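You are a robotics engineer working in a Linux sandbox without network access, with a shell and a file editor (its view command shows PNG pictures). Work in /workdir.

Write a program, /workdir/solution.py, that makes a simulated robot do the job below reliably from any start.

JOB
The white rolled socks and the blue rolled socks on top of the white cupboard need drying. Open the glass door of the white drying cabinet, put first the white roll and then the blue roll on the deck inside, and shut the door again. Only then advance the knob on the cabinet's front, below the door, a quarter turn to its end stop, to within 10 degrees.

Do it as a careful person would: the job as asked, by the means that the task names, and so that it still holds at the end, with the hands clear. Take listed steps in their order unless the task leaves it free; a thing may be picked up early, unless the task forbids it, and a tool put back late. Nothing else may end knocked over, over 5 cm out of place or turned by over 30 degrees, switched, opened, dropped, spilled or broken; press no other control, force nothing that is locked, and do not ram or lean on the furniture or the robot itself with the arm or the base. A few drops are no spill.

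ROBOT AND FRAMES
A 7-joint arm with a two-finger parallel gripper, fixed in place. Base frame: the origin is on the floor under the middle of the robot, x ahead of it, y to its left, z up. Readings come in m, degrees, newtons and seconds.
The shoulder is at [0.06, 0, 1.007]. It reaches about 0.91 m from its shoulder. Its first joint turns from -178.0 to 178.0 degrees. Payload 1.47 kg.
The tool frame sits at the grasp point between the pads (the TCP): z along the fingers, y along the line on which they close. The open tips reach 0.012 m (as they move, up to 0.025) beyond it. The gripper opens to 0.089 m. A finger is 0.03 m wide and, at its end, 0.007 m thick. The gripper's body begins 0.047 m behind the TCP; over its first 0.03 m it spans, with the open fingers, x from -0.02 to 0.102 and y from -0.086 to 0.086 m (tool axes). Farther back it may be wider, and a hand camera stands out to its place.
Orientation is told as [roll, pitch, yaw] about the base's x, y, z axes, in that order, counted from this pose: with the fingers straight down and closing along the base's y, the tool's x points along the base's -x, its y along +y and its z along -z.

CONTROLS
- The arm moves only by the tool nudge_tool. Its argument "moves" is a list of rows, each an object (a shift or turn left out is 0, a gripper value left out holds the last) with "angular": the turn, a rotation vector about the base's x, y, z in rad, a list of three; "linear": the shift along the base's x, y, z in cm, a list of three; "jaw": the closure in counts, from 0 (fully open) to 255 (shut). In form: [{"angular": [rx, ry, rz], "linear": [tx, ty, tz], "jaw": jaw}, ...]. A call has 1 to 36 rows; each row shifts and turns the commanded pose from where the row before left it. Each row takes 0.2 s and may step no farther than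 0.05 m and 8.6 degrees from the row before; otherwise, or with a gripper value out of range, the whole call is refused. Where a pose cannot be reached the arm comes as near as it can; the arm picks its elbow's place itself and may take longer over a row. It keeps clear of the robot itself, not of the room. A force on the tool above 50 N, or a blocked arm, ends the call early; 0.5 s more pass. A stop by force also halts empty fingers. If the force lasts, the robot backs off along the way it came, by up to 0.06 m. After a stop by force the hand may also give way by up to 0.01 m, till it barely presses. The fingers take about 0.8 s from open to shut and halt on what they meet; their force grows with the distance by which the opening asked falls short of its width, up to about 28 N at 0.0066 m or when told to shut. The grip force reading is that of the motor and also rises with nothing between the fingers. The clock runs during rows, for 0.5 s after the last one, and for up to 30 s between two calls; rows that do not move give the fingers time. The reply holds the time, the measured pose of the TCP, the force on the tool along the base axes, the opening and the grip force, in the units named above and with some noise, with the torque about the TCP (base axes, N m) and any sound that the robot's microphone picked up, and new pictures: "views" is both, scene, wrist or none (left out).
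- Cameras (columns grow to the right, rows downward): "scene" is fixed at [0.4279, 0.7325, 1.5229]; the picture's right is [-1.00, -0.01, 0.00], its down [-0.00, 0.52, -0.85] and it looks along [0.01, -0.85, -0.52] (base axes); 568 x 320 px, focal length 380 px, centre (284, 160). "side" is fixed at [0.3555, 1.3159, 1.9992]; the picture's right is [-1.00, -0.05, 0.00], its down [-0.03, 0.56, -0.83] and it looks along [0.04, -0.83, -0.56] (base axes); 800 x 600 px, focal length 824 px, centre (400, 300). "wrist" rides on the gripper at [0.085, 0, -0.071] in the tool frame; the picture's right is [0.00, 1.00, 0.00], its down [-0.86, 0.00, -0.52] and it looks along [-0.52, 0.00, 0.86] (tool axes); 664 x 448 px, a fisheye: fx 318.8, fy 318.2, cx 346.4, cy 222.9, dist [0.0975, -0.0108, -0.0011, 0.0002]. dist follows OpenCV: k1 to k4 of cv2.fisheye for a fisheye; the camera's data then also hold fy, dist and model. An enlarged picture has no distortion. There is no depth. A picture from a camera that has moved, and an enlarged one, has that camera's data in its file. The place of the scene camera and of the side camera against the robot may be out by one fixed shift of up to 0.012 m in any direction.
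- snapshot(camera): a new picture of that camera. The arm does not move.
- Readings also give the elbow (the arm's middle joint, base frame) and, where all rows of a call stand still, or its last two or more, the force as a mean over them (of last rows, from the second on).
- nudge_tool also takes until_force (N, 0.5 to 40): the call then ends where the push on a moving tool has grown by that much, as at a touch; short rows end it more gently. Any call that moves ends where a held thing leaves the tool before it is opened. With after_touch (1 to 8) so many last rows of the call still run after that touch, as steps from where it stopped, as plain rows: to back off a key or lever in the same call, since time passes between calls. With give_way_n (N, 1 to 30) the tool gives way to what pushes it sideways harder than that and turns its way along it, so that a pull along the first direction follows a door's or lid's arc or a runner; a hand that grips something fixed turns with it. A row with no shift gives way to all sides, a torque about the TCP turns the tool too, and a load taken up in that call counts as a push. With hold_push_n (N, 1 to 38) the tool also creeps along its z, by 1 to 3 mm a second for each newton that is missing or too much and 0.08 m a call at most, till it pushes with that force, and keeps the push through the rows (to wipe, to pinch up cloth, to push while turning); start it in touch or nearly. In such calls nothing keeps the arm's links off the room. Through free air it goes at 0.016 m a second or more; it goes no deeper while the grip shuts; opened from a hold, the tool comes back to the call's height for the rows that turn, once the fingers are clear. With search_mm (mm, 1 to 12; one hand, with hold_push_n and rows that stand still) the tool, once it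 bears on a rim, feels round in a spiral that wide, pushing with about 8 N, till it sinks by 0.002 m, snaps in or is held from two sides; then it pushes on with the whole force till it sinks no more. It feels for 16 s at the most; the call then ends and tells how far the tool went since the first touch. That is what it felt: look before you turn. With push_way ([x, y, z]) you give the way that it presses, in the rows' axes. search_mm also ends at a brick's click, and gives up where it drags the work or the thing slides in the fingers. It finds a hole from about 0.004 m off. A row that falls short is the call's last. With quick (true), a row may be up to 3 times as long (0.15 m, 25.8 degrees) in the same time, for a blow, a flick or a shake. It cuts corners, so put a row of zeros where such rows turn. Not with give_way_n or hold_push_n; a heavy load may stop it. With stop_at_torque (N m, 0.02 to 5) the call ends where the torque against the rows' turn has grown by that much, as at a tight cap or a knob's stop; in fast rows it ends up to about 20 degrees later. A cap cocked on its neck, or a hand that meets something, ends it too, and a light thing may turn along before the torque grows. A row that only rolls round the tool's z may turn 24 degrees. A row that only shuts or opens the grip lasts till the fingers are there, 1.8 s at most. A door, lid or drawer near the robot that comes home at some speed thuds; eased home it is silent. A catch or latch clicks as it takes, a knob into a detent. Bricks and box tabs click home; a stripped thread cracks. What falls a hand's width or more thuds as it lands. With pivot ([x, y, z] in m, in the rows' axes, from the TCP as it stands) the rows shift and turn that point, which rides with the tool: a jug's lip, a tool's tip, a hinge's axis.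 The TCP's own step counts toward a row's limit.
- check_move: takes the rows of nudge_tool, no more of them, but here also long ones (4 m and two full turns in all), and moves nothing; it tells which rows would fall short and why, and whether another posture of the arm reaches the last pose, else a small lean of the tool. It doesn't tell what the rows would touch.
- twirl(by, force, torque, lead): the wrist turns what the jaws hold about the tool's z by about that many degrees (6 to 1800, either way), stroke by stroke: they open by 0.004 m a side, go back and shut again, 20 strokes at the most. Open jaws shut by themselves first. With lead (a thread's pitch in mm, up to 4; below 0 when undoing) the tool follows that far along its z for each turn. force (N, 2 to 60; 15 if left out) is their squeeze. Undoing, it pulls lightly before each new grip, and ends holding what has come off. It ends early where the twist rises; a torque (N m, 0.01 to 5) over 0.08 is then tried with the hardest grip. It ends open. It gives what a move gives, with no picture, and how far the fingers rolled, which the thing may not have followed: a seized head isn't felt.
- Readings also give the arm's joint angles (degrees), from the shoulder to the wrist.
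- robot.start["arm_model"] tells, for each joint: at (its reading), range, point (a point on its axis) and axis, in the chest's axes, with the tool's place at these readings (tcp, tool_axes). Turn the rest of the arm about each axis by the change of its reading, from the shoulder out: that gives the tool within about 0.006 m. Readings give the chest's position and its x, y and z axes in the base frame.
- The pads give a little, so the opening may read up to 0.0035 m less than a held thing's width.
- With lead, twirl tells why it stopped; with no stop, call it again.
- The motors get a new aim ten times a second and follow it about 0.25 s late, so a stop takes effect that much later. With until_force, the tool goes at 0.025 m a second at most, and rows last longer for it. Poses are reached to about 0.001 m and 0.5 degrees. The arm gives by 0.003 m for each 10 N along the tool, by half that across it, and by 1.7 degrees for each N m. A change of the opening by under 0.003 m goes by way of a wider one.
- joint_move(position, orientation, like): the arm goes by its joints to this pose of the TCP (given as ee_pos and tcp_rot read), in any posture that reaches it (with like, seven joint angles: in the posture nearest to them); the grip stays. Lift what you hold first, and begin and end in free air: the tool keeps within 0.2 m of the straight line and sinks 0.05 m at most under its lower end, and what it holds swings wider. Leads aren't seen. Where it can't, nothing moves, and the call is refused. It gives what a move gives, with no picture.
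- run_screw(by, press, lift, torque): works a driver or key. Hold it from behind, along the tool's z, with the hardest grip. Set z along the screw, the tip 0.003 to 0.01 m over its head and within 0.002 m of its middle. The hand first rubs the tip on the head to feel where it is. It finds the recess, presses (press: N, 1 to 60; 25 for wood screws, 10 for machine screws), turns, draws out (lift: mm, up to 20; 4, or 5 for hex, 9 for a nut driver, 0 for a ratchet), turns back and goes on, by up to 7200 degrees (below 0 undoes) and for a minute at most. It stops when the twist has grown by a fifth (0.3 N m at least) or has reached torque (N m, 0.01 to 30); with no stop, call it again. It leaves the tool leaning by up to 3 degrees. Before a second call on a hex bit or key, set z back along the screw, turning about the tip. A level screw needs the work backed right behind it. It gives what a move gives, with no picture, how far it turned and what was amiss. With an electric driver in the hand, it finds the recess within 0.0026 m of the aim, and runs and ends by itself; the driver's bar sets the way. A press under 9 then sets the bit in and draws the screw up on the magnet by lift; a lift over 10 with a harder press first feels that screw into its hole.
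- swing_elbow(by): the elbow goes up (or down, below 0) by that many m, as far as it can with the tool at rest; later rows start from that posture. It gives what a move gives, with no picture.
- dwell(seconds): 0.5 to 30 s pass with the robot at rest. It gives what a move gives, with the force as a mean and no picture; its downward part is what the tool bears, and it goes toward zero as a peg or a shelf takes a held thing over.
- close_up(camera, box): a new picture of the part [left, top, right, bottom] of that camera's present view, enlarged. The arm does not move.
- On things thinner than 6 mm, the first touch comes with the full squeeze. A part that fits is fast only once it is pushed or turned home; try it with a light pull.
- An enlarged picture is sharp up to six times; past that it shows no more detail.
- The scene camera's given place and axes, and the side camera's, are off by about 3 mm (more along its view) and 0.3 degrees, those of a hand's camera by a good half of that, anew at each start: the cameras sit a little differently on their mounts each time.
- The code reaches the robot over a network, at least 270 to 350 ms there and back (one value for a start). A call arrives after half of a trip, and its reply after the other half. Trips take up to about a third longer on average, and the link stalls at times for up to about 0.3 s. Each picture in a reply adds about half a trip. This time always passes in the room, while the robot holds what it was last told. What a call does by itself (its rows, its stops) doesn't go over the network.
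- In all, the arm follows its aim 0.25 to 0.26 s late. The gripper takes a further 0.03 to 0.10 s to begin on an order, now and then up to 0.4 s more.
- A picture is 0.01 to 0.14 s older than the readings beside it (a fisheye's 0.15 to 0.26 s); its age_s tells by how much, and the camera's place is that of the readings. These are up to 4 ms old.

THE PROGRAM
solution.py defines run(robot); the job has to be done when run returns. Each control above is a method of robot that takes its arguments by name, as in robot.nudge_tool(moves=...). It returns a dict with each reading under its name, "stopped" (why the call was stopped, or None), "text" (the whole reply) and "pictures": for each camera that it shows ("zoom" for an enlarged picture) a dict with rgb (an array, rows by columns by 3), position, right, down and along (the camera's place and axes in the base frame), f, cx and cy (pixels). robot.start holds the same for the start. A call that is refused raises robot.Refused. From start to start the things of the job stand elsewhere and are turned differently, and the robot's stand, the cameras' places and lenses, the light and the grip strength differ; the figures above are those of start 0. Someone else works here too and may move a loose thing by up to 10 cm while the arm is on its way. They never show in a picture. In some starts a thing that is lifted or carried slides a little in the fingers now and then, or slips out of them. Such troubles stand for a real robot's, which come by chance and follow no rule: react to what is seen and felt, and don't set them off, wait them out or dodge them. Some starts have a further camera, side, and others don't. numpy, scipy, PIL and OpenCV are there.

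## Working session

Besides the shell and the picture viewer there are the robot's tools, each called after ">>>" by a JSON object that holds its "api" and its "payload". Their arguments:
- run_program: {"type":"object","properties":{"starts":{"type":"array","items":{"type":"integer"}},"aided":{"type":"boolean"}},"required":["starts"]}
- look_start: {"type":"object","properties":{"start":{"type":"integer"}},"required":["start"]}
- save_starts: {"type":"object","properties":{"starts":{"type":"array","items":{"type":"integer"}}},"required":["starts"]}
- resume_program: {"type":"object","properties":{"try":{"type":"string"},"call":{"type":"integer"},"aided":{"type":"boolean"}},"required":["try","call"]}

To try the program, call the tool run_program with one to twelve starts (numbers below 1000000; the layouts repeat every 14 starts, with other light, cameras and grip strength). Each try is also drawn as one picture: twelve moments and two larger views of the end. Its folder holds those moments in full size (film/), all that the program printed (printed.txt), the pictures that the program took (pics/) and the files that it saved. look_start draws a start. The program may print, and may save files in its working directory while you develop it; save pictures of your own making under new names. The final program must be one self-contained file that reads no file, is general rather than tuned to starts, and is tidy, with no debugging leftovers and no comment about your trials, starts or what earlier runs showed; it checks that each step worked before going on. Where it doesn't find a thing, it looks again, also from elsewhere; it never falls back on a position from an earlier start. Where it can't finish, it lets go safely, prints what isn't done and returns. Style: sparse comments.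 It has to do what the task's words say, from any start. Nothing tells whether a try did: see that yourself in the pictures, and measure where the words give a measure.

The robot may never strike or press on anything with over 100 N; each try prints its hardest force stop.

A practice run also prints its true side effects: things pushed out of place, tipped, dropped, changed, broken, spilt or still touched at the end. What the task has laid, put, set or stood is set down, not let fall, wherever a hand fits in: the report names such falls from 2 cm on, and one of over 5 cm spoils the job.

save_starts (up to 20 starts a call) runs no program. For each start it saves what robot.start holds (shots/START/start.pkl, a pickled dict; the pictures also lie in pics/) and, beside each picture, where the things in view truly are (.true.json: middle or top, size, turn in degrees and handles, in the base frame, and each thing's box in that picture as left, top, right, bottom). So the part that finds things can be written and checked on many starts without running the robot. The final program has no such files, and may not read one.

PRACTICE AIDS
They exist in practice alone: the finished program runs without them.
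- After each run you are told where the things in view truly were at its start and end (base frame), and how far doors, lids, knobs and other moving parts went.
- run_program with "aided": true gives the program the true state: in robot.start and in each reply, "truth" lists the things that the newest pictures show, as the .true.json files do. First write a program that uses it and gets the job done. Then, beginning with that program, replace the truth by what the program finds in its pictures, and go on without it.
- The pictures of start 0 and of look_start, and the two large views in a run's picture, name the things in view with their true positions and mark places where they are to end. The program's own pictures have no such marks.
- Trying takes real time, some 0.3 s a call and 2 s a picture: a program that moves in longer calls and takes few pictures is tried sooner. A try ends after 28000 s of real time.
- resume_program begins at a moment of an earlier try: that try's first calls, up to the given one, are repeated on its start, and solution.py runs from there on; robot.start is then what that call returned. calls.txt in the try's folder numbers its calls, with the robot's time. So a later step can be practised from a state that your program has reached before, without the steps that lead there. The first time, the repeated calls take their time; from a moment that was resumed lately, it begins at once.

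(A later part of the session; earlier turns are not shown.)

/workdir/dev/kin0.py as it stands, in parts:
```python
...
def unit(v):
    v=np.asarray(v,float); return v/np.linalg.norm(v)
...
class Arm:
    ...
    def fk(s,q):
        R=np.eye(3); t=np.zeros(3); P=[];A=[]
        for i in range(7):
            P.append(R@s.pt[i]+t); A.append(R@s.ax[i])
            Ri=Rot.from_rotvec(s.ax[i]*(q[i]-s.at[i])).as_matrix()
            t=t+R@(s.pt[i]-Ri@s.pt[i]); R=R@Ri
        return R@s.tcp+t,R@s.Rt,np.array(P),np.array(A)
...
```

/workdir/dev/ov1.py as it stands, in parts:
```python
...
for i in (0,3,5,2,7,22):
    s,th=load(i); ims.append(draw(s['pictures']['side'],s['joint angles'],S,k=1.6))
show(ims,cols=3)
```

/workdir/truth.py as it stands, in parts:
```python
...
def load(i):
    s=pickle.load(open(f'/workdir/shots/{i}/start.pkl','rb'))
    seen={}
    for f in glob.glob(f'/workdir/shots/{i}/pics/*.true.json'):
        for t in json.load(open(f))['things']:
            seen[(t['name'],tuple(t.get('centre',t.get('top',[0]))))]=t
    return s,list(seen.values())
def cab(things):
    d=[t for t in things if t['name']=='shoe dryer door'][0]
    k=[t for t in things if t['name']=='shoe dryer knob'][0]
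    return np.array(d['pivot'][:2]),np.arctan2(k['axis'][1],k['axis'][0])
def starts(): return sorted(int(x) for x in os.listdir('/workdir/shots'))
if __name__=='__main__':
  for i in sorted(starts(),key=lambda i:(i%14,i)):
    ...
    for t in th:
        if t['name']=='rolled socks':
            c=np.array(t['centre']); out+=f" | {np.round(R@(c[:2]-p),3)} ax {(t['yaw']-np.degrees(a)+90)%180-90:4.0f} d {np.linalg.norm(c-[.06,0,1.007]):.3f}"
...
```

View /workdir/t.png

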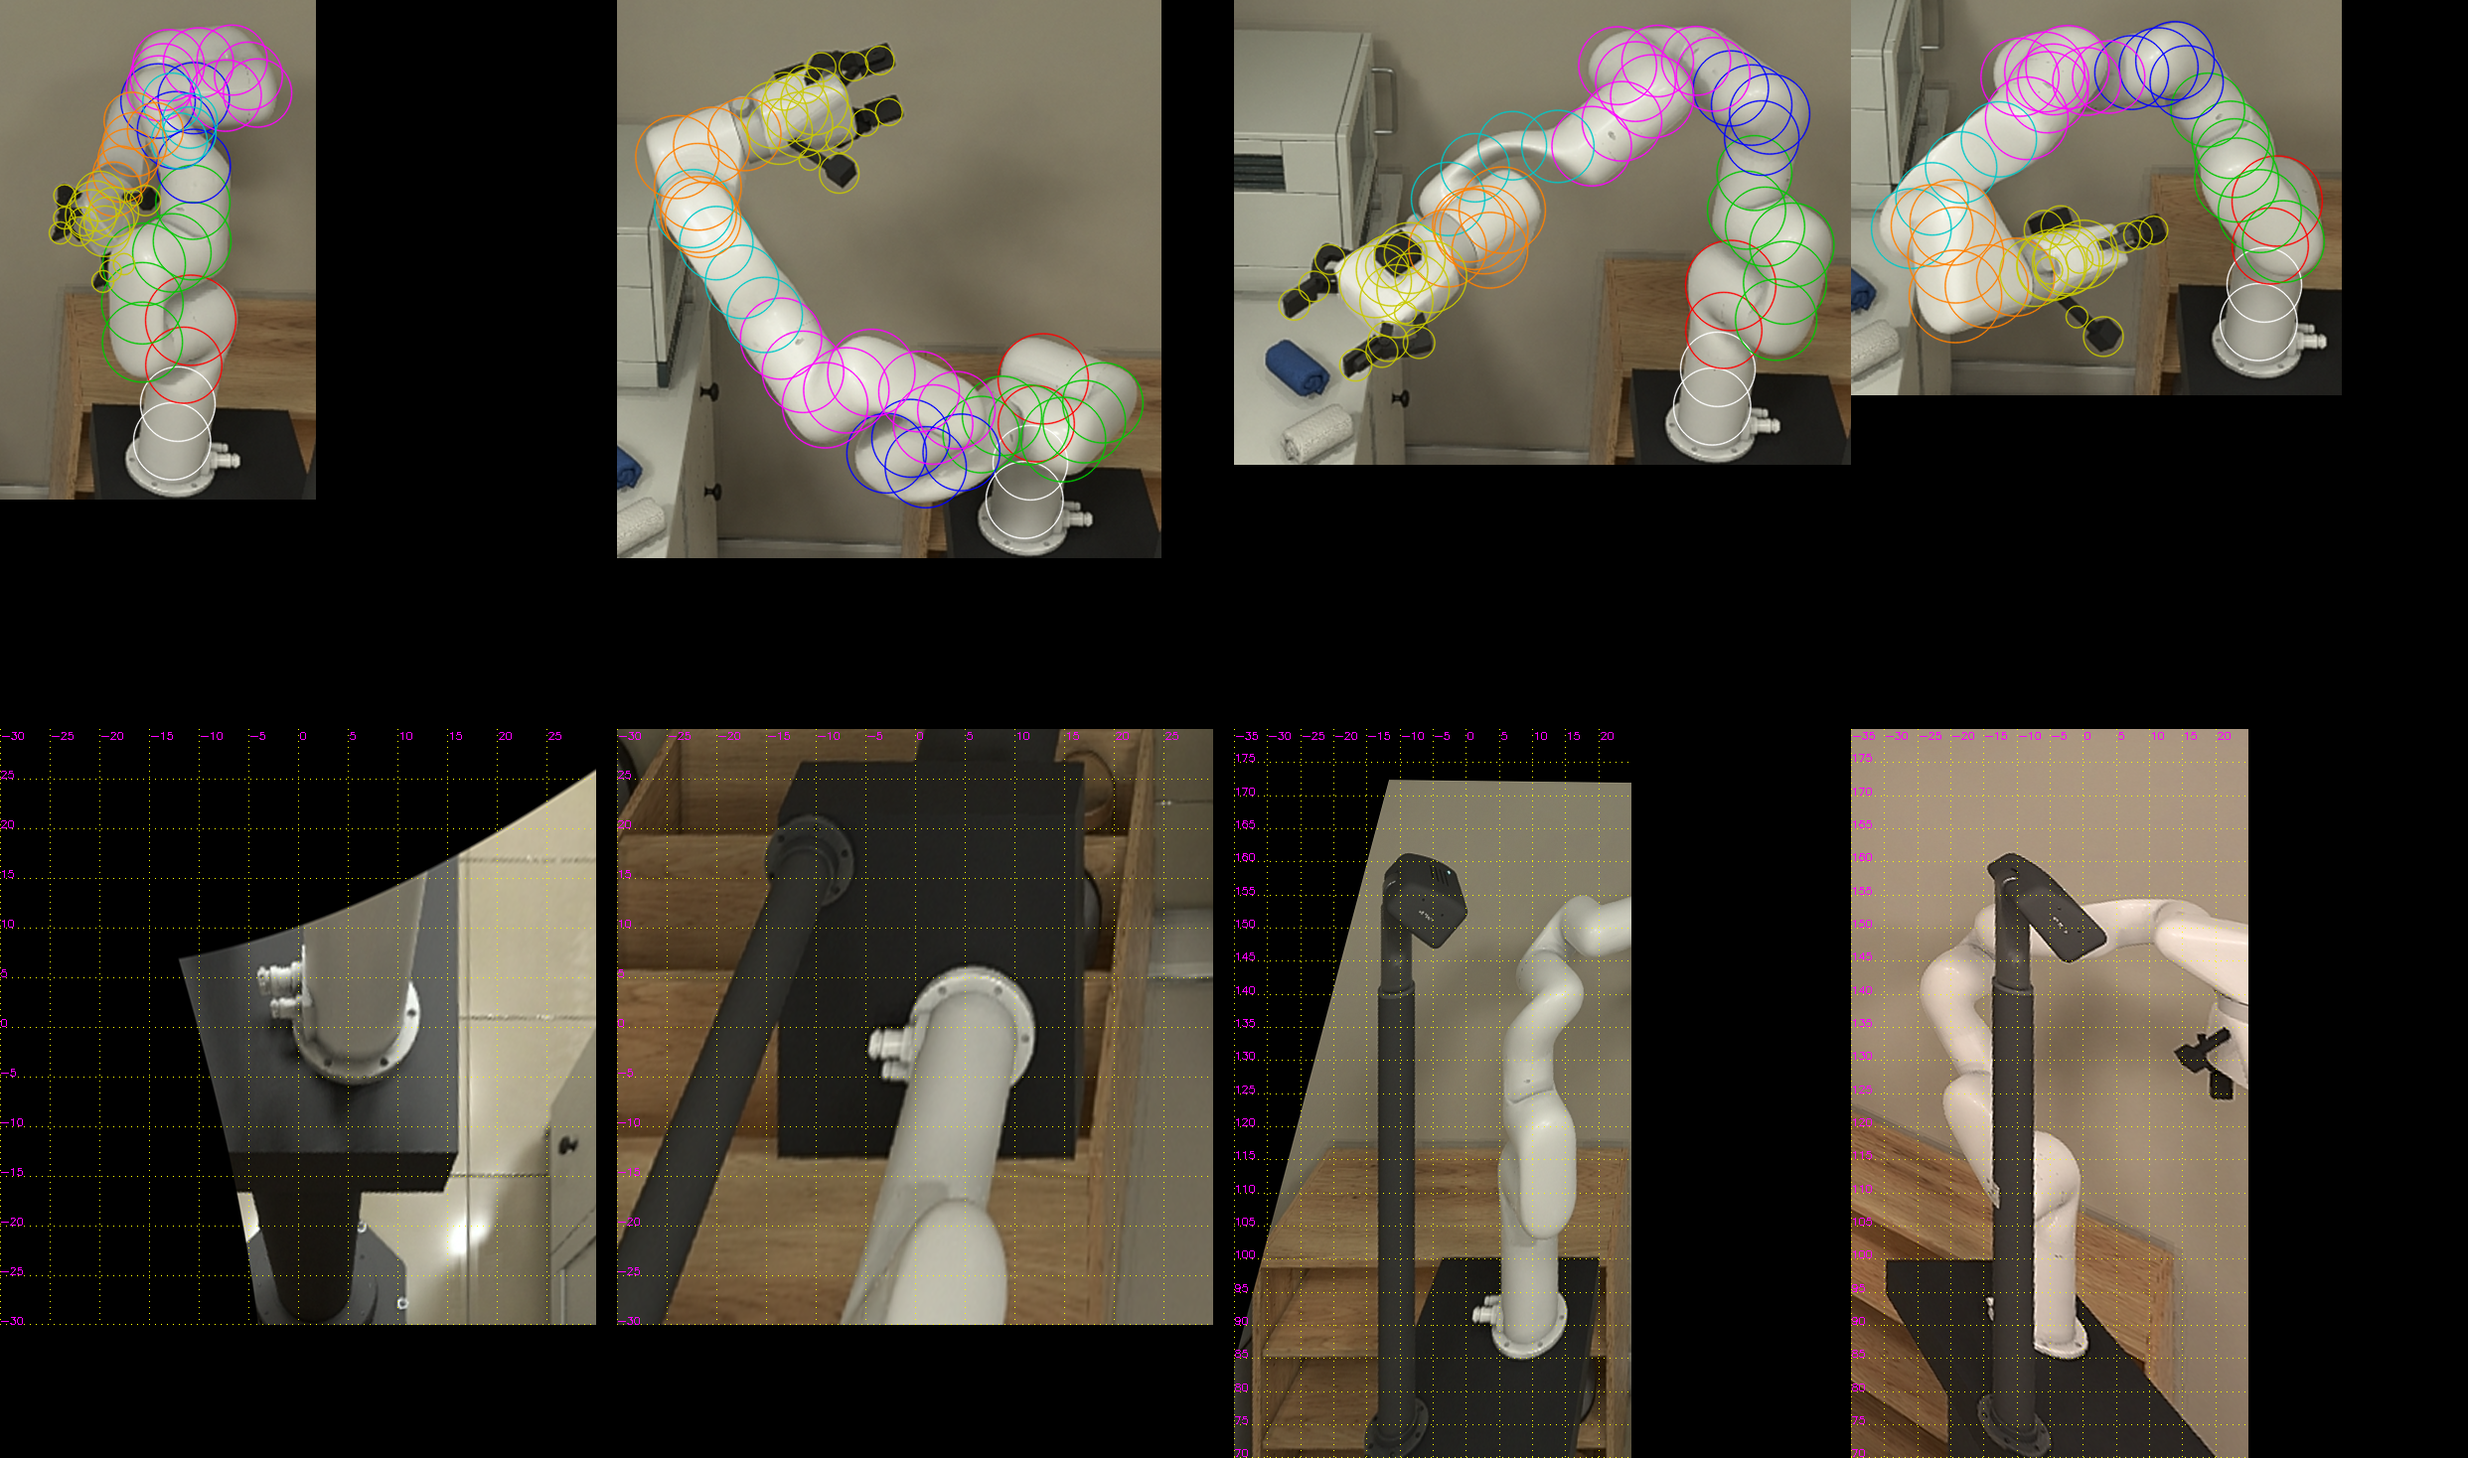

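```bash
cd /workdir/dev; timeout 100 python3 - <<'E'
from kin0 import *
np.set_printoptions(precision=3,suppress=True,linewidth=160)
a=Arm(pickle.load(open('/workdir/shots/0/start.pkl','rb')))
jl,nl=pickle.load(open('/workdir/runs/005_start0/logs.pkl','rb'))
def sv(q):
    t,R,P,A=a.fk(q); J=np.r_[np.cross(A,t-P).T,0.3*A.T]; return np.linalg.svd(J)[1][-1]
def path(q,w):
    T=np.array([a.fk(q+(w-q)*s)[0] for s in np.linspace(0,1,21)]); d=unit(T[-1]-T[0]); r=T-T[0]
    return np.linalg.norm(r-np.outer(r@d,d),axis=1).max(),min(T[0,2],T[-1,2])-T[:,2].min()
rows=[(np.degrees(abs(g-w)).max(),w,q,g) for q,w,g in jl]+[(999,np.radians([29,8,26,73,-109,120,-164]),np.radians([16,8,10,49,-56,130,-163]),np.zeros(7)),(70,np.radians([-19,-10,-138,91,20,-24,-7]),np.radians([7,18,-143,95,8,48,-133]),np.radians([-35,-37,-81,78,48,-40,-77]))]
for e,w,q,g in sorted(rows,key=lambda r:-r[0])[:16]: print(round(e),np.degrees(w).round(0),'sv want %.3f got %.3f'%(sv(w),sv(g)),'path %.2f %.3f'%path(q,w))
print(np.sort([sv(w) for e,w,q,g in rows if e<4])[:10])
print('nudge:',[(round(sv(q),3),round(sv(g),3)) for q,d,w,g in nl if min(sv(q),sv(g))<.06])
E
```

```text
999 [  29.    8.   26.   73. -109.  120. -164.] sv want 0.082 got 0.000 path 0.02 0.000
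82 [  51.   84. -131.   93.  -49.   95.  119.] sv want 0.114 got 0.060 path 0.00 0.000
70 [ -19.  -10. -138.   91.   20.  -24.   -7.] sv want 0.030 got 0.054 path 0.08 0.000
26 [  33.  103. -153.   96.  -21.   90.  139.] sv want 0.111 got 0.117 path 0.02 0.000
18 [  19.    2.   25.   96.  -42.  134. -120.] sv want 0.121 got 0.135 path 0.01 0.000
9 [  42.    9.   -2.   52.  -46.  148. -164.] sv want 0.060 got 0.058 path 0.01 0.000
8 [-36.  -3.   5.  79. -26. 110. 134.] sv want 0.095 got 0.097 path 0.00 0.000
7 [  25.    3.  -14.  113. -138.  -29.  -95.] sv want 0.040 got 0.038 path 0.00 0.000
7 [-30.  -5.  13.  98. -37. 112. 166.] sv want 0.121 got 0.125 path 0.00 0.000
7 [ 39.   4. -42. 103.  25. 148. -95.] sv want 0.112 got 0.123 path 0.00 0.000
6 [ 44.  -3.  23. 121. -69. 133.  -0.] sv want 0.139 got 0.130 path 0.03 0.000
6 [ 42.   0.   0. 101.  29. 140. -20.] sv want 0.152 got 0.152 path 0.04 0.000
5 [  43.   77. -145.  120.   65.  114.  112.] sv want 0.151 got 0.149 path 0.01 0.000
5 [  30.   10.    2.   67.  -24.   75. -142.] sv want 0.072 got 0.071 path 0.00 0.000
4 [  33.   83. -159.  110.   39.   68.  137.] sv want 0.123 got 0.122 path 0.01 0.000
4 [-55.   9. -28. 121.  29. 125. 166.] sv want 0.141 got 0.135 path 0.00 0.000
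[0.021 0.021 0.026 0.032 0.032 0.034 0.037 0.045 0.046 0.047]
nudge: [(np.float64(0.058), np.float64(0.129)), (np.float64(0.087), np.float64(0.057)), (np.float64(0.046), np.float64(0.082)), (np.float64(0.038), np.float64(0.022)), (np.float64(0.03), np.float64(0.007)), (np.float64(0.032), np.float64(0.095)), (np.float64(0.098), np.float64(0.049)), (np.float64(0.018), np.float64(0.136)), (np.float64(0.081), np.float64(0.037)), (np.float64(0.046), np.float64(0.05)), (np.float64(0.06), np.float64(0.111))]
```

```bash
mkdir -p /workdir/src; cd /workdir/src; cat > p0_head.py <<'E'
"""Dry two sock rolls: open the cabinet, lay them on its deck, shut it, turn the knob to DRY.

All planning is done in the cabinet's frame, which is found in the pictures: the origin is on the
floor under the door's hinge, x points into the cabinet, y to its left, z up.
"""
import copy
import itertools
import warnings

import cv2
import numpy as np
from scipy import ndimage
from scipy.optimize import minimize
from scipy.spatial.transform import Rotation

rad = np.radians
UP = np.array([0.0, 0.0, 1.0])

# The furniture's build, in the cabinet's frame.
TOP, DECK = 0.800, 0.864
HANDLE = np.array([-0.036, -0.315, 0.985])
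KNOB = np.array([0.0, -0.243, 0.829])
KNOB_DEPTH, KNOB_WIDTH = 0.017, 0.030
ROLL_HALF, ROLL_RADIUS = 0.0425, 0.0295
OPEN = 0.0886


class Stuck(Exception):
    """A step cannot be done."""


def unit(v):
    v = np.asarray(v, float)
    return v / (np.linalg.norm(v, axis=-1, keepdims=True) + 1e-12)


def turn(axis, angle):
    """Rotation matrices about an axis; both may be arrays."""
    vector = np.asarray(axis, float) * np.asarray(angle, float)[..., None]
    return Rotation.from_rotvec(vector.reshape(-1, 3)).as_matrix().reshape(vector.shape + (3,))


def apply(R, v):
    return (R @ np.asarray(v, float)[..., None])[..., 0]


def heading(angle):
    angle = np.asarray(angle, float)
    return np.stack([np.cos(angle), np.sin(angle), np.zeros_like(angle)], -1)


def aim(azimuth, down, roll=0.0):
    """Tool axes that point along an azimuth and down by an angle, with the camera on top."""
    level = np.array([[0.0, 0, 1], [0, -1, 0], [1, 0, 0]])
    return turn(UP, azimuth) @ turn([0, 1, 0], down) @ level @ turn(UP, roll)


def wrap(angle, period=2 * np.pi):
    return (angle + period / 2) % period - period / 2

E
cat > p1_arm.py <<'E'

# ---------------------------------------------------------------- the arm and the room

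JOINT_OFFSETS = np.array([[0, 0, 0], [0, 0, 0], [0, 0, .293], [.0525, 0, 0], [-.0775, 0, .3425],
                          [0, 0, 0], [-.076, 0, .097]])
FLANGE_TO_TCP = 0.150
Q_LOW = rad([-165, -105, -165, 20, -165, -88, -165])
Q_HIGH = rad([165, 108, 165, 163, 165, 145, 165])
LINK_BALLS = np.array([  # link, centre in its frame, radius
    (0, 0, 0, -.21, .055), (0, 0, 0, -.14, .052), (0, 0, 0, -.07, .052), (0, 0, 0, 0, .06),
    (1, 0, .085, 0, .052), (1, 0, .085, .058, .052), (1, 0, .082, .113, .052),
    (1, 0, .035, .113, .05), (1, 0, 0, .118, .05), (1, 0, 0, .173, .047),
    (2, 0, 0, -.07, .046), (2, .012, .02, -.025, .048), (2, .052, .035, 0, .047),
    (2, .052, -.01, 0, .045),
    (3, 0, -.05, 0, .045), (3, 0, -.09, 0, .043), (3, -.038, -.092, .04, .044),
    (3, -.077, -.085, .085, .047), (3, -.077, -.04, .085, .047), (3, -.077, 0, .085, .048),
    (3, -.077, 0, .13, .046), (3, -.077, 0, .175, .046),
    (4, 0, -.025, -.138, .042), (4, 0, -.06, -.098, .04), (4, 0, -.068, -.048, .04),
    (4, 0, -.06, 0, .043),
    (5, 0, -.02, 0, .043), (5, 0, .018, 0, .044), (5, -.035, 0, .007, .05),
    (5, -.076, 0, -.005, .048), (5, -.076, 0, .037, .044), (5, -.076, 0, .077, .042)])
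BALL_LINK = LINK_BALLS[:, 0].astype(int)


def finger_swing(width):
    return np.arcsin((0.0355 - (OPEN - width) / 2) / 0.055)


def tip_reach(width):
    """How far the finger tips stand beyond the TCP at an opening."""
    return 0.055 * np.cos(finger_swing(width)) - 0.030


def hand_balls(width):
    """Rows of centre (tool frame), radius and the gap that the ball has to keep."""
    tip, pad, knuckle = tip_reach(width), width / 2, finger_swing(width) + rad(24)
    balls = [(.092, 0, -.082, .022, .008), (.062, 0, -.108, .012, .008),
             (0, -.042, -.162, .014, .006)]
    for s in (-1, 1):
        balls += [(0, s * .018, -.13, .036, .006), (0, s * .018, -.105, .036, .006),
                  (0, s * .022, -.076, .03, .005), (-.041, s * .008, -.078, .016, .004),
                  (-.041, s * .008, -.112, .016, .004),
                  (0, s * (pad + .018), tip - .058, .011, .003),
                  (0, s * (.035 + .048 * np.sin(knuckle)), .048 * np.cos(knuckle) - .091, .009, .003)]
        for t in (-1, 1):
            balls += [(t * .0115, s * (pad + .0035), tip - .0035, .004, .002),
                      (t * .009, s * (pad + .006), tip - .022, .007, .002),
                      (t * .008, s * (pad + .007), tip - .04, .008, .002),
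                      (t * .011, s * .034, -.058, .012, .004)]
    return np.array(balls)


def block(x, y, z):
    """An obstacle: centre, half sizes, turn and rounding."""
    spans = np.array([x, y, z], float)
    return [*spans.mean(1), *(np.ptp(spans, axis=1) / 2), 0.0, 0.0]


def post(x, y, radius, z):
    return [x, y, np.mean(z), 0, 0, np.ptp(z) / 2, 0.0, radius]


FURNITURE = [
    block((-.046, .42), (-.372, .732), (0, TOP)),           # cupboard
    block((-2, 2), (-2, 2), (0, .735)),                     # all that is below the robot's foot
    block((-2, 2), (-1, -.396), (0, 3)), block((.425, 1), (-2, 2), (0, 3)),  # walls
    block((0, .376), (-.34, 0), (TOP, DECK)), block((.018, .376), (-.34, 0), (1.08, 1.103)),
    block((.018, .376), (-.021, 0), (TOP, 1.1)), block((.018, .376), (-.34, -.319), (TOP, 1.1)),
    block((.34, .376), (-.34, 0), (TOP, 1.1)),
    block((-.015, .2), (.425, .73), (TOP, .84)),            # the shoe care things
    post(.29, .385, .115, (TOP, .91)), block((.22, .42), (.5, .73), (TOP, .97))]
KNOB_BLOCK = block((-KNOB_DEPTH, 0), (-.258, -.228), (.814, .844))
DOOR_BLOCKS = np.array([
    block((0, .02), (-.338, 0), (.865, 1.102)), block((-.041, -.031), (-.32, -.31), (.92, 1.05)),
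    block((-.041, 0), (-.32, -.31), (.92, .93)), block((-.041, 0), (-.32, -.31), (1.04, 1.05))],
    np.float32)


def roll_block(centre, yaw):
    return [*centre, ROLL_HALF, .032, ROLL_RADIUS, yaw, 0.0]


def gap_to(points, blocks):
    """Distance from each point to the nearest of the blocks."""
    x, y, z = np.ascontiguousarray(np.moveaxis(points, -1, 0))
    nearest = np.full(x.shape, 9, np.float32)
    for cx, cy, cz, hx, hy, hz, yaw, rounding in np.asarray(blocks, np.float32):
        dx, dy = x - cx, y - cy
        if yaw:
            dx, dy = np.cos(yaw) * dx + np.sin(yaw) * dy, np.cos(yaw) * dy - np.sin(yaw) * dx
        flat = np.maximum(abs(dx) - hx, 0) ** 2 + np.maximum(abs(dy) - hy, 0) ** 2
        if rounding:
            flat = np.maximum(np.sqrt(flat) - rounding, 0) ** 2
        np.minimum(nearest, flat + np.maximum(abs(z - cz) - hz, 0) ** 2, out=nearest)
    return np.sqrt(nearest)


class Model:
    """The arm in the room. Its methods take whole batches of postures."""

    def __init__(self, shoulder_in_base):
        self.shoulder_in_base = np.asarray(shoulder_in_base, float)
        self.door = 0.0
        self.width = OPEN
        self.rolls = {}
        self.load = None
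        self.knob_in_the_way = True
        self.place(np.zeros(3), 0.0)

    def but(self, **changes):
        other = copy.copy(self)
        vars(other).update(changes)
        return other

    def without(self, name):
        return self.but(rolls={k: v for k, v in self.rolls.items() if k != name})

    def place(self, origin, yaw):
        """Set where the cabinet's frame lies in the base frame."""
        self.origin, self.yaw, self.axes = np.array(origin, float), float(yaw), turn(UP, yaw)
        self.shoulder = self.from_base(self.shoulder_in_base)
        mast, head = self.from_base([[-.105, .165, 0], [-.055, .15, 0]])
        self.mast = [post(*mast[:2], .035, (0, 1.6)), post(*head[:2], .08, (1.43, 1.63))]

    def from_base(self, p):
        return (np.asarray(p, float) - self.origin) @ self.axes

    def to_base(self, p):
        return np.asarray(p, float) @ self.axes.T + self.origin

    def links(self, Q):
        """Axes and origins of the seven links."""
        n = len(Q)
        cos, sin = np.cos(Q)[..., None], np.sin(Q)[..., None]
        R, P = np.empty((n, 7, 3, 3)), np.empty((n, 7, 3))
        x, y, z = (np.broadcast_to(a, (n, 3)) for a in self.axes)
        p = self.shoulder
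        for j, (ox, _, oz) in enumerate(JOINT_OFFSETS):
            p = p + ox * x + oz * z
            c, s = cos[:, j], sin[:, j]
            if j % 2:
                x, z = c * x - s * z, s * x + c * z
            else:
                x, y = c * x + s * y, c * y - s * x
            R[:, j, :, 0], R[:, j, :, 1], R[:, j, :, 2], P[:, j] = x, y, z, p
        return R, P

    @staticmethod
    def tool_of(R, P):
        return P[:, 6] + FLANGE_TO_TCP * R[:, 6, :, 2], R[:, 6] * [-1, -1, 1]

    def tool(self, Q):
        Q = np.asarray(Q, float)
        p, R = self.tool_of(*self.links(Q.reshape(-1, 7)))
        return p.reshape(Q.shape[:-1] + (3,)), R.reshape(Q.shape[:-1] + (3, 3))

    def solve(self, Q, p, R, rounds):
        """Least joint motion to the poses, as the arm itself makes it; also what is left over."""
        for k in range(rounds + 1):
            axes, origins = self.links(Q)
            now_p, now_R = self.tool_of(axes, origins)
            error = np.concatenate([p - now_p, 0.15 * np.cross(now_R, R, axis=-2).sum(-1)], -1)
            if k == rounds:
                flipped = (now_R * R).sum((-1, -2)) < 1
                return Q, np.linalg.norm(error, axis=-1) + flipped
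            spin = axes[:, range(7), :, [2, 1, 2, 1, 2, 1, 2]].swapaxes(0, 1)
            J = np.concatenate([np.cross(spin, now_p[:, None] - origins), 0.3 * spin], -1)
            JJ = J.swapaxes(1, 2) @ J + 5e-5 * np.eye(6)
            step = apply(J, np.linalg.solve(JJ, error[..., None])[..., 0])
            step *= np.minimum(1, 0.3 / (abs(step).max(-1, keepdims=True) + 1e-9))
            Q = np.clip(Q + step, Q_LOW, Q_HIGH)

    def track(self, Q, P, R):
        """Postures along paths of poses, and whether each path is followed smoothly."""
        out, good = [], np.ones(len(Q), bool)
        for t in range(P.shape[1]):
            before = Q
            Q, miss = self.solve(Q, P[:, t], R[:, t], 3)
            good &= (miss < 0.001) & (abs(Q - before).max(-1) < rad(20))
            out.append(Q)
        out = np.stack(out, 1)
        return out, good & ((out > Q_LOW) & (out < Q_HIGH)).all((1, 2))

    def clearance(self, Q, door=None):
        """The least room to spare of each posture, below zero where something is too near."""
        shape = Q.shape[:-1]
        Q = Q.reshape(-1, 7)
        door = np.broadcast_to(self.door if door is None else door, shape).reshape(-1)
        parts = [self._clearance(Q[i:i + 400], door[i:i + 400]) for i in range(0, len(Q), 400)]
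        return np.concatenate(parts + [np.zeros(0)]).reshape(shape)

    def _clearance(self, Q, door):
        hand = hand_balls(self.width)
        if self.load is not None:
            centre, axis = self.load
            hand = np.r_[hand, [(*(centre + s * axis), ROLL_RADIUS, .002)
                                for s in (-.027, -.009, .009, .027)]]
        R, P = self.links(Q)
        tcp, tool = self.tool_of(R, P)
        arm = P[:, BALL_LINK] + np.einsum('nbij,bj->nbi', R[:, BALL_LINK], LINK_BALLS[:, 1:4])
        balls = np.concatenate([arm, tcp[:, None] + hand[:, :3] @ tool.swapaxes(1, 2)], 1)
        balls = balls.astype(np.float32)
        radius = np.r_[LINK_BALLS[:, 4] + 0.012, hand[:, 3] + hand[:, 4]]
        link = np.r_[BALL_LINK, np.full(len(hand), 6)]

        blocks = FURNITURE + self.mast + [roll_block(*r) for r in self.rolls.values()]
        blocks += [KNOB_BLOCK] * self.knob_in_the_way
        moving = balls[:, link > 0]
        on_door = moving @ turn(UP, -door).astype(np.float32)
        gap = np.minimum(gap_to(moving, blocks), gap_to(on_door, DOOR_BLOCKS))
        least = (gap - radius[link > 0]).min(1)
        for far, near in ((link == 6, link <= 3), ((link == 4) | (link == 5), link <= 1)):
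            a, b = balls[:, far], balls[:, near]
            squared = (a * a).sum(-1)[..., None] + (b * b).sum(-1)[:, None] - 2 * a @ b.swapaxes(1, 2)
            apart = np.sqrt(np.maximum(squared, 0)) - radius[far][:, None] - radius[near] - 0.005
            least = np.minimum(least, apart.min((1, 2)))
        return least

E
cat > p2_plan.py <<'E'

# ---------------------------------------------------------------- planning

RNG = np.random.default_rng(7)


class Options:
    """Ways to do one step: each a path of tool poses, with a cost and the door's angle on the way."""

    def __init__(self, P, R, cost, door=None, **facts):
        self.P = P
        self.R = np.broadcast_to(R if R.ndim == 4 else R[:, None], P.shape + (3,))
        self.cost, self.door, self.facts = cost, door, facts


def line(a, b, n):
    """n points from just after a to b, for batches of points."""
    return a[:, None] + (b - a)[:, None] * (np.arange(1, n + 1) / n)[:, None]


def strain(Q):
    """A small cost for postures that are twisted or near a joint's limit."""
    near_limit = np.maximum(0, rad(25) - np.minimum(Q - Q_LOW, Q_HIGH - Q))
    near_limit[..., 3] *= Q[..., 3] > rad(90)
    twist = Q[..., 2] ** 2 + 0.3 * Q[..., 4] ** 2 + 0.3 * Q[..., 6] ** 2
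    return (0.002 * twist + 0.02 * near_limit.sum(-1)).max(-1)


def rate(model, options, which, Q):
    """Scores of the options when begun in these postures, -inf where they fail."""
    path, good = model.track(Q, options.P[which], options.R[which])
    score = np.full(len(Q), -np.inf)
    room = model.clearance(path[good], options.door)
    jerk = abs(np.diff(path[good], axis=1, prepend=Q[good, None])).max((1, 2), initial=0)
    value = (np.minimum(room.min(1, initial=9), 0.012) + 0.4 * np.minimum(room, 0.04).mean(1)
             - strain(path[good]) - 0.02 * jerk - options.cost[which[good]])
    score[good] = np.where(room.min(1, initial=9) > 0, value, -np.inf)
    return score, path


def postures(model, options, tries=600):
    """The best pairs of an option and a posture to begin it in, wherever the arm is now."""
    if not len(options.P):
        return np.zeros(0, int), np.zeros((0, 7)), np.zeros(0)
    which = RNG.permutation(np.resize(np.arange(len(options.P)), max(tries, len(options.P))))
    p, R = options.P[which, 0], options.R[which, 0]
    way = model.to_base(p - 0.2 * R[..., 2]) - model.shoulder_in_base
    seeds = RNG.normal(rad([0, 15, 0, 90, 0, 35, 0]), rad([20, 20, 35, 20, 60, 45, 50]), (len(p), 7))
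    seeds[:, 0] += np.arctan2(way[:, 1], way[:, 0])
    Q, miss = model.solve(np.clip(seeds, Q_LOW, Q_HIGH), p, R, 22)
    which, Q = which[miss < 0.001], Q[miss < 0.001]
    score, _ = rate(model, options, which, Q)
    order = np.argsort(-score)[:np.isfinite(score).sum()]
    return which[order], Q[order], score[order]


def sweep(model, A, B, least, n=12):
    """Whether straight joint moves keep this much room."""
    return model.clearance(line(A, B, n)).min(1, initial=9) > least


def stopovers(model, ends, n, least):
    """Free postures with the hand raised or drawn back from the given ones."""
    Q = ends[RNG.integers(len(ends), size=n)]
    p, R = model.tool(Q)
    far = RNG.uniform(0.2, 1, (n, 1))
    shift = far * (RNG.uniform(0, .42, (n, 1)) * UP - RNG.uniform(0, .12, (n, 1)) * R[..., 2]
                   + RNG.uniform(0, .15, (n, 1)) * unit(model.shoulder - p) + RNG.normal(0, .05, (n, 3)))
    Q, _ = model.solve(Q, p + shift, turn(RNG.normal(0, .25, (n, 3)), far[:, 0]) @ R, 6)
    return Q[model.clearance(Q) > least]


def route_poses(model, corners):
    """Tool poses, evenly spaced, along routes that run straight in the joints between corners."""
    legs = abs(np.diff(corners, axis=1)).max(-1) + 1e-6
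    marks = np.c_[np.zeros(len(legs)), np.cumsum(legs, 1)]
    n = int(marks[:, -1].max() / rad(3.5)) + 3
    Q = np.array([[np.interp(np.linspace(0, m[-1], n), m, c[:, j]) for j in range(7)]
                  for m, c in zip(marks, corners)])
    return model.tool(Q.swapaxes(1, 2))


def routes(model, q, goals, least, n):
    """Up to n free routes from q to any of the goals, by way of two stopovers at most."""
    early = np.r_[q[None], stopovers(model, q[None], 90, least)]
    early = early[sweep(model, np.broadcast_to(q, early.shape), early, least, 8)]
    found = []
    for g, goal in enumerate(goals):
        late = np.r_[goal[None], stopovers(model, goal[None], 24, least)]
        late = late[sweep(model, late, np.broadcast_to(goal, late.shape), least, 8)]
        pairs = np.array([(q, a, b, goal) for a in early for b in late]).reshape(-1, 4, 7)
        length = np.linalg.norm(np.diff(pairs, axis=1), axis=-1).sum(1)
        pairs = pairs[np.argsort(length + RNG.uniform(0, 1.5, len(pairs)) * (length > length.min(initial=9)))[:60]]
        free = pairs[sweep(model, pairs[:, 1], pairs[:, 2], least, 16)]
        found += [(g, r) for r in free[:max(n // len(goals), 4)]]
    return np.array([g for g, _ in found], int), np.array([r for _, r in found])


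def plan(model, q, options, during=None, rounds=4):
    """The best option, and poses that take the arm from q to its beginning; None if there is none."""
    during = during or model
    best = None
    for attempt in range(rounds):
        which, goals, score = postures(during, options)
        room = model.clearance(goals)
        which, goals, score, room = (a[room > 0.002] for a in (which, goals, score, room))
        if not len(which):
            if attempt:
                break
            continue
        pick = np.argsort(0.003 * np.linalg.norm(goals - q, axis=1) - score)[:10]
        least = min(0.02 / (1 + attempt), model.clearance(q[None])[0] - 0.002, room[pick].max() - 0.002)
        goal, corners = routes(model, q, goals[pick], least, 60)
        if not len(goal):
            continue
        P, R = route_poses(model, corners)
        path, good = model.track(np.tile(q, (len(P), 1)), P, R)
        spare = model.clearance(path)
        chosen = which[pick][goal]
        value, _ = rate(during, options, chosen, path[:, -1])
        steps = np.diff(path, axis=1)
        value += (0.3 * np.minimum(spare.min(1), 0.025) - 0.3 * strain(path)
                  - 0.001 * np.linalg.norm(steps, axis=-1).sum(1) - 0.01 * abs(steps).max((1, 2)))
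        value[~good | (spare.min(1) < min(least, 0.006))] = -np.inf
        i = value.argmax()
        if np.isfinite(value[i]) and (best is None or value[i] > best[0]):
            best = value[i], chosen[i], P[i], R[i]
        if best and best[0] > score[0] - 0.006 * (attempt + 1):
            break
    return best and best[1:]

E
cat > p3_steps.py <<'E'

# ---------------------------------------------------------------- the ways to do each step

def spread(low, high, n):
    return RNG.uniform(low, high, n)


def look_options(model, target, distance, azimuth, down, n=150):
    """Poses from which the hand camera sees the target above the finger tips."""
    sight_azimuth, sight_down = spread(*rad(azimuth), n), spread(*rad(down), n)
    away = spread(*distance, n)
    R = aim(sight_azimuth, sight_down - rad(20))
    camera = target - away[:, None] * aim(sight_azimuth, sight_down)[..., 2]
    cost = 0.004 * (((sight_azimuth - rad(np.mean(azimuth))) / rad(np.ptp(azimuth))) ** 2
                    + ((sight_down - rad(np.mean(down))) / rad(np.ptp(down))) ** 2) * 4
    return Options((camera - apply(R, [.085, 0, -.071]))[:, None], R, cost + 0.03 * away)


DOOR_WIDTH, DOOR_LEAD = 0.045, 4


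def door_options(start, end, n=400):
    """Take the handle, swing it from one angle to the other and draw back.

    The hand rolls round the upright bar as it goes, so that the arm need not follow the door's turn.
    """
    angles = np.linspace(start, end, int(abs(end - start) / rad(5)) + 2)
    angles = np.r_[[start] * DOOR_LEAD, angles, [end] * DOOR_LEAD]
    shut_lean, open_lean, down = spread(rad(-55), rad(-10), n), spread(rad(-50), rad(55), n), spread(0, rad(50), n)
    lean = shut_lean[:, None] + (open_lean - shut_lean)[:, None] * angles / rad(110)
    R = aim(lean - angles, down[:, None])
    back = np.r_[np.linspace(1, 0, DOOR_LEAD + 1)[:-1], np.zeros(len(angles) - 2 * DOOR_LEAD),
                 np.linspace(0, 1, DOOR_LEAD + 1)[1:]]
    P = apply(turn(UP, -angles), HANDLE) - R[..., 2] * (0.007 + 0.065 * back)[:, None]
    cost = 0.004 * abs(open_lean - shut_lean) + 0.003 * (shut_lean ** 2 + open_lean ** 2) + 0.003 * down
    return Options(P, R, cost, angles)


GRASP_LEAD = 5


def surface_gap(points, centre, axis):
    """Distance of points from a roll's surface."""
    offset = points - centre
    along = offset @ axis
    out = np.linalg.norm(offset - along[..., None] * axis, axis=-1)
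    return np.hypot(np.maximum(abs(along) - ROLL_HALF, 0), np.maximum(out - ROLL_RADIUS, 0))


def grasp_options(model, centre, yaw, pitch, width=OPEN, n=6000):
    """Grips across the roll, with the hand pitched along its axis: come in, grip, lift."""
    along = yaw + np.pi * RNG.integers(2, size=n)
    bold = spread(0, 1, n) ** 0.5
    skew, cant = bold * spread(-1, 1, n) * rad(25), bold * spread(-1, 1, n) * rad(28)
    down, short, high = spread(*rad(pitch), n), spread(-.005, .042, n), spread(.002, .016, n)
    axis = heading(along)
    R = turn(axis, cant) @ aim(along + skew, down)
    p = centre - short[:, None] * axis + high[:, None] * UP

    # The roll's axis has to run through the pads for a good stretch, and the open hand must miss it.
    stations = centre + np.linspace(-ROLL_HALF, ROLL_HALF, 35)[:, None] * heading(yaw)
    in_tool = (stations - p[:, None]) @ R
    on_pad = (abs(in_tool[..., 0]) < .012) & (abs(in_tool[..., 2]) < tip_reach(2 * ROLL_RADIUS) - .003)
    hold = on_pad.mean(1) * 2 * ROLL_HALF
    p += R[..., 1] * ((in_tool[..., 1] * on_pad).sum(1) / np.maximum(on_pad.sum(1), 1))[:, None]
    way = unit(R[..., 2] - spread(0, 1, n)[:, None] * UP * (down < rad(60))[:, None])
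    inward = line(p - 0.1 * way, p, GRASP_LEAD + 1)
    hand = hand_balls(width)
    balls = inward[:, -3:, None] + (hand[:, :3] @ R.swapaxes(1, 2))[:, None]
    miss = (surface_gap(balls, centre, heading(yaw)) - hand[:, 3]).min((1, 2))
    palm = np.maximum(surface_gap(p - .047 * R[..., 2], centre, heading(yaw)), 0)
    room = gap_to(balls[:, -1].astype(np.float32), FURNITURE + [roll_block(*r) for r in model.rolls.values()])
    good = ((hold > .016) & (miss > .004) & (palm > .005)
            & ((room - hand[:, 3] - hand[:, 4]).min(1) > 0)
            & (np.linalg.norm(p - model.shoulder, axis=1) < 0.904))

    home = unit((model.shoulder - p) * [1, 1, 0])
    stretched = np.clip(np.linalg.norm(p - model.shoulder, axis=1) - 0.8, 0, 0.1)[:, None]
    P = np.concatenate([inward, line(p, p + 0.07 * UP + 0.4 * stretched * home, 4)], 1)
    cost = (0.03 * skew ** 2 + 0.04 * cant ** 2 + 0.5 * np.maximum(.03 - hold, 0)
            + 0.15 * abs(short - 0.012) + 0.8 * np.maximum(.009 - miss, 0))
    return Options(P[good], R[good], cost[good], along=along[good], down=down[good])


def cheapest(options, n, extra=0.0):
    """A varied choice of n options that favours the cheap ones."""
    cost = options.cost + extra
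    keep = np.argsort(cost + spread(0, 0.012, len(cost)))[:n]
    return Options(options.P[keep], options.R[keep], cost[keep], options.door,
                   **{k: v[keep] for k, v in options.facts.items()})


def carried(p, R, centre, along):
    """A gripped roll's centre and axis in the tool frame, once the pads have squared it up."""
    centre, axis = (centre - p) @ R, heading(along) @ R
    return centre * [1, 0, 1], unit(axis * [1, 0, 1])


def setting_poses(load, upright, centres, along, tilt):
    """Tool poses that hold a roll just over a surface, the same side up as it lay, far end low."""
    centre, axis = load
    side = unit(np.cross(upright, axis))
    held = np.stack([axis, side, np.cross(axis, side)], 1)
    R = turn(UP, along) @ turn([0, 1, 0], tilt) @ held.T
    rise = ROLL_RADIUS * np.cos(tilt) + 0.048 * abs(np.sin(tilt)) + 0.008
    return centres + rise[:, None] * UP - apply(R, centre), R


DECK_LEAD = 8


def deck_options(load, upright, first, n=400):
    """Carry a roll in through the doorway and lower it to just over the deck."""
    centres = np.c_[spread(.085, .16, n), spread(-.255, -.19, n) if first else spread(-.26, -.085, n),
                    np.full(n, DECK)]
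    along, tilt = spread(rad(-45), rad(15), n), spread(-1, 1, n) * spread(0, rad(22), n)
    p, R = setting_poses(load, upright, centres, along, tilt)
    over = p + 0.012 * UP
    outside = over - heading(along * spread(0, 1, n)) * (centres[:, :1] + 0.05) + spread(0, .05, n)[:, None] * UP
    P = np.concatenate([outside[:, None], line(outside, over, DECK_LEAD - 1), p[:, None]], 1)
    cost = 0.1 * tilt ** 2 + 0.005 * along ** 2 + 0.1 * abs(centres[:, 0] - 0.11)
    cost += 0.15 * abs(centres[:, 1] + (0.235 if first else 0.125))
    return Options(P, R, cost, centre=centres + ROLL_RADIUS * UP, along=along)


KNOB_LEAD, KNOB_OPENING = 4, 0.040


def knob_options(sweep_angle, n=400):
    """Take the knob between the finger tips, a little over its middle, and turn about its axis."""
    down, lean, offset = spread(rad(4), rad(24), n), spread(rad(-8), rad(2), n), spread(.003, .008, n)
    first = -sweep_angle / 2 + spread(-1, 1, n) * rad(10)
    R = aim(lean, down)
    corner = tip_reach(KNOB_WIDTH) * R[:, 0, 2] + 0.015 * abs(R[:, 0, 0]) + 0.022 * abs(R[:, 0, 1])
    p = np.c_[-0.0035 - corner, np.zeros(n), offset]
    p[:, 1:] += R[:, 1:, 2] / R[:, :1, 2] * (p[:, :1] + 0.011)
    steps = int(sweep_angle / rad(7)) + 1
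    angles = first[:, None] + np.r_[np.zeros(KNOB_LEAD), np.linspace(0, sweep_angle, steps + 1),
                                    np.full(KNOB_LEAD, sweep_angle)]
    back = np.r_[np.linspace(1, 0, KNOB_LEAD + 1)[:-1], np.zeros(steps + 1), np.linspace(0, 1, KNOB_LEAD + 1)[1:]]
    spin = turn([1, 0, 0], angles)
    P = KNOB + apply(spin, p[:, None]) + back[:, None] * [-0.06, 0, 0.006]
    return Options(P, spin @ R[:, None], 0.012 * down + 0.03 * abs(lean) + 0.2 * offset)

E
cd /workdir; cat > dev/lib.py <<'E'
import sys,glob
sys.path.insert(0,'/workdir')
exec(''.join(open(f).read() for f in sorted(glob.glob('/workdir/src/p*.py'))))
E
cat > dev/static1.py <<'E'
from lib import *
import truth,time
np.set_printoptions(precision=3,suppress=True,linewidth=200)
def layout(i):
    s,th=truth.load(i); p,a=truth.cab(th); m=Model([.06,0,1.007]); m.place([*p,0],a)
    rolls=[(m.from_base(t['centre']),rad(t['yaw'])-a) for t in th if t['name']=='rolled socks']
    return s,m,rolls
if __name__=='__main__':
  for i in range(14):
    t0=time.time(); s,m,rolls=layout(i); m.rolls=dict(enumerate(rolls))
    if i==0: print(m.to_base(m.tool(rad(s['joint angles']))[0]),s['ee_pos'])
    def rep(m,o):
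        w,Q,sc=postures(m,o); return f'{len(w):3d}/{sc[0]*1000:4.0f}' if len(w) else '  ---   '
    out=f'L{i:2d} look '+rep(m,look_options(m,np.array([0,-.17,.93]),(.3,.42),(-45,15),(15,50)))
    out+=' knob '+rep(m.but(width=KNOB_OPENING,knob_in_the_way=False),knob_options(rad(96)))
    for d in (90,100,108):
        md=m.but(door=rad(d)); out+=f'\n    door{d:3d} '+rep(m.but(width=DOOR_WIDTH),door_options(0,rad(d)))
        for k,(c,y) in enumerate(rolls):
            o=grasp_options(md.without(k),c,y,(18,68)); out+=f' | roll{k} {len(o.P):4d} '+rep(md.without(k),cheapest(o,600))
        for dn in (25,40,55):
            R=aim(0,rad(dn)); load=carried(np.array([-.012,0,.008]),R,np.zeros(3),0.)
            out+=f' | deck{dn} '+rep(md.but(load=load,width=.075),deck_options(load,UP@R,True))
    print(out,round(time.time()-t0,1),flush=True)
E
cd dev; OMP_NUM_THREADS=1 timeout 550 python3 static1.py
```

```text
[ 0.446 -0.252  1.153] [0.446, -0.2517, 1.1529]
L 0 look 273/  16 knob  20/  -8
    door 90  12/ -11 | roll0 3237 244/  22 | roll1 3015 154/  22 | deck25  39/   8 | deck40  11/   0 | deck55   ---   
    door100   4/ -14 | roll0 3231 222/  21 | roll1 3022 157/  22 | deck25  73/   9 | deck40  15/   0 | deck55   ---   
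    door108   9/ -15 | roll0 3209 221/  21 | roll1 2941 138/  21 | deck25  90/   8 | deck40  22/   2 | deck55   1/  -6 2.4
L 1 look 441/  18 knob  31/ -10
    door 90  75/  -0 | roll0 3343  46/  21 | roll1    0   ---    | deck25   ---    | deck40   ---    | deck55   ---   
    door100  67/  -4 | roll0 3315  15/  18 | roll1    0   ---    | deck25   2/  -1 | deck40   ---    | deck55   ---   
    door108  51/  -1 | roll0 3346   4/   5 | roll1    0   ---    | deck25   2/  -4 | deck40   ---    | deck55   ---    1.8
L 2 look 254/  15 knob  19/ -10
    door 90  10/ -13 | roll0 2635 286/  22 | roll1 2186  16/  16 | deck25  56/   9 | deck40   8/  -1 | deck55   ---   
    door100   1/ -16 | roll0 2689 300/  22 | roll1 2162  18/  11 | deck25  81/   9 | deck40  14/  -0 | deck55   1/  -8
    door108   3/ -15 | roll0 2663 271/  22 | roll1 2139  12/  11 | deck25 117/  10 | deck40  19/   1 | deck55   2/ -10 2.5
L 3 look 366/  16 knob  16/  -8
    door 90  25/  -7 | roll0 2652 245/  22 | roll1 1791 213/  21 | deck25  35/   5 | deck40  13/   3 | deck55   ---   
    door100  25/  -9 | roll0 2714 211/  22 | roll1 1828 202/  22 | deck25  70/  10 | deck40  11/  -0 | deck55   ---   
    door108  17/ -10 | roll0 2688 175/  21 | roll1 1828 227/  21 | deck25  84/  10 | deck40  17/  -1 | deck55   ---    2.4
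L 4 look 383/  14 knob  14/ -14
    door 90  25/ -10 | roll0 2392 214/  21 | roll1 1236 439/  22 | deck25   3/  -4 | deck40   1/ -11 | deck55   ---   
    door100   7/ -16 | roll0 2290 209/  21 | roll1 1245 413/  21 | deck25  18/   6 | deck40   2/  -4 | deck55   ---   
    door108   7/  -9 | roll0 2371 215/  21 | roll1 1272 399/  22 | deck25  33/   7 | deck40   3/  -5 | deck55   1/ -13 2.4
L 5 look 248/  16 knob  18/  -9
    door 90  12/ -14 | roll0  460 180/   8 | roll1 4054 231/  22 | deck25  47/   9 | deck40  10/  -3 | deck55   1/  -8
    door100   4/ -17 | roll0  401 137/   4 | roll1 4011 174/  21 | deck25  72/   9 | deck40  16/   1 | deck55   ---   
    door108   ---    | roll0  410  57/   4 | roll1 4040 175/  21 | deck25 100/  12 | deck40  27/   0 | deck55   ---    2.4
L 6 look 458/  18 knob  28/ -10
    door 90  71/  -3 | roll0    3   ---    | roll1 3788  57/  21 | deck25   3/  -1 | deck40   ---    | deck55   ---   
    door100  65/  -8 | roll0    3   ---    | roll1 3760  45/  20 | deck25  12/   4 | deck40   ---    | deck55   ---   
    door108  45/  -6 | roll0    1   ---    | roll1 3742  33/  18 | deck25  26/   5 | deck40   2/  -8 | deck55   ---    1.8
L 7 look 331/  15 knob  10/ -13
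    door 90   5/ -17 | roll0  609 324/  15 | roll1  706 352/  16 | deck25  15/   3 | deck40   2/  -5 | deck55   ---   
    door100   2/ -27 | roll0  614 316/  16 | roll1  728 312/  16 | deck25  35/   6 | deck40  10/  -0 | deck55   ---   
    door108   1/ -31 | roll0  603 285/  15 | roll1  703 326/  16 | deck25  66/   7 | deck40  13/   0 | deck55   ---    2.3
L 8 look 383/  16 knob  24/ -11
    door 90  35/  -9 | roll0 2975 281/  25 | roll1 3926 213/  24 | deck25  32/   5 | deck40   2/  -3 | deck55   ---   
    door100  27/  -5 | roll0 2883 232/  24 | roll1 3859 188/  24 | deck25  40/   5 | deck40   7/  -2 | deck55   ---   
    door108  19/ -10 | roll0 2895 177/  23 | roll1 3909 135/  23 | deck25  65/   8 | deck40   6/   1 | deck55   ---    2.1
L 9 look 466/  16 knob  29/  -9
    door 90  62/   0 | roll0 3595  39/  22 | roll1  307   1/  -7 | deck25   3/  -6 | deck40   ---    | deck55   ---   
    door100  52/  -2 | roll0 3637  15/  17 | roll1  327   ---    | deck25  21/   7 | deck40   2/ -10 | deck55   ---   
    door108  28/  -7 | roll0 3588   4/   8 | roll1  302   ---    | deck25  15/   6 | deck40   4/  -9 | deck55   ---    1.8
L10 look 451/  18 knob  26/ -10
    door 90  69/  -3 | roll0 3698 129/  23 | roll1  547   4/   7 | deck25   3/   0 | deck40   ---    | deck55   ---   
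    door100  59/  -4 | roll0 3781  80/  22 | roll1  549   ---    | deck25  11/   5 | deck40   1/ -11 | deck55   ---   
    door108  50/  -7 | roll0 3734  47/  20 | roll1  520   ---    | deck25  17/   5 | deck40   1/ -11 | deck55   ---    1.8
L11 look 330/  16 knob  17/  -9
    door 90  15/ -12 | roll0 3040 318/  23 | roll1 4118 245/  22 | deck25  28/   8 | deck40   9/  -2 | deck55   2/ -11
    door100  12/ -10 | roll0 3059 309/  23 | roll1 4109 234/  24 | deck25  52/   9 | deck40  14/  -1 | deck55   ---   
    door108   8/ -12 | roll0 3067 295/  23 | roll1 4163 214/  23 | deck25  76/   8 | deck40  17/  -2 | deck55   ---    2.2
L12 look 398/  15 knob  18/ -15
    door 90   7/ -14 | roll0 4115 132/  17 | roll1  182 130/   0 | deck25   ---    | deck40   ---    | deck55   ---   
    door100   3/ -13 | roll0 4123 113/  17 | roll1  176 116/   2 | deck25  11/   6 | deck40   2/  -4 | deck55   ---   
    door108   ---    | roll0 4082 128/  16 | roll1  195 110/   0 | deck25  43/   6 | deck40   9/  -2 | deck55   ---    2.0
L13 look 428/  18 knob  33/ -11
    door 90  79/  -2 | roll0 2246   6/  16 | roll1  391  16/  10 | deck25   4/  -1 | deck40   ---    | deck55   ---   
    door100  44/  -5 | roll0 2257   4/   8 | roll1  357   4/  -0 | deck25  18/   3 | deck40   ---    | deck55   ---   
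    door108  40/  -4 | roll0 2210   2/   2 | roll1  384   2/  -3 | deck25  17/   5 | deck40   2/  -7 | deck55   ---    1.8
```

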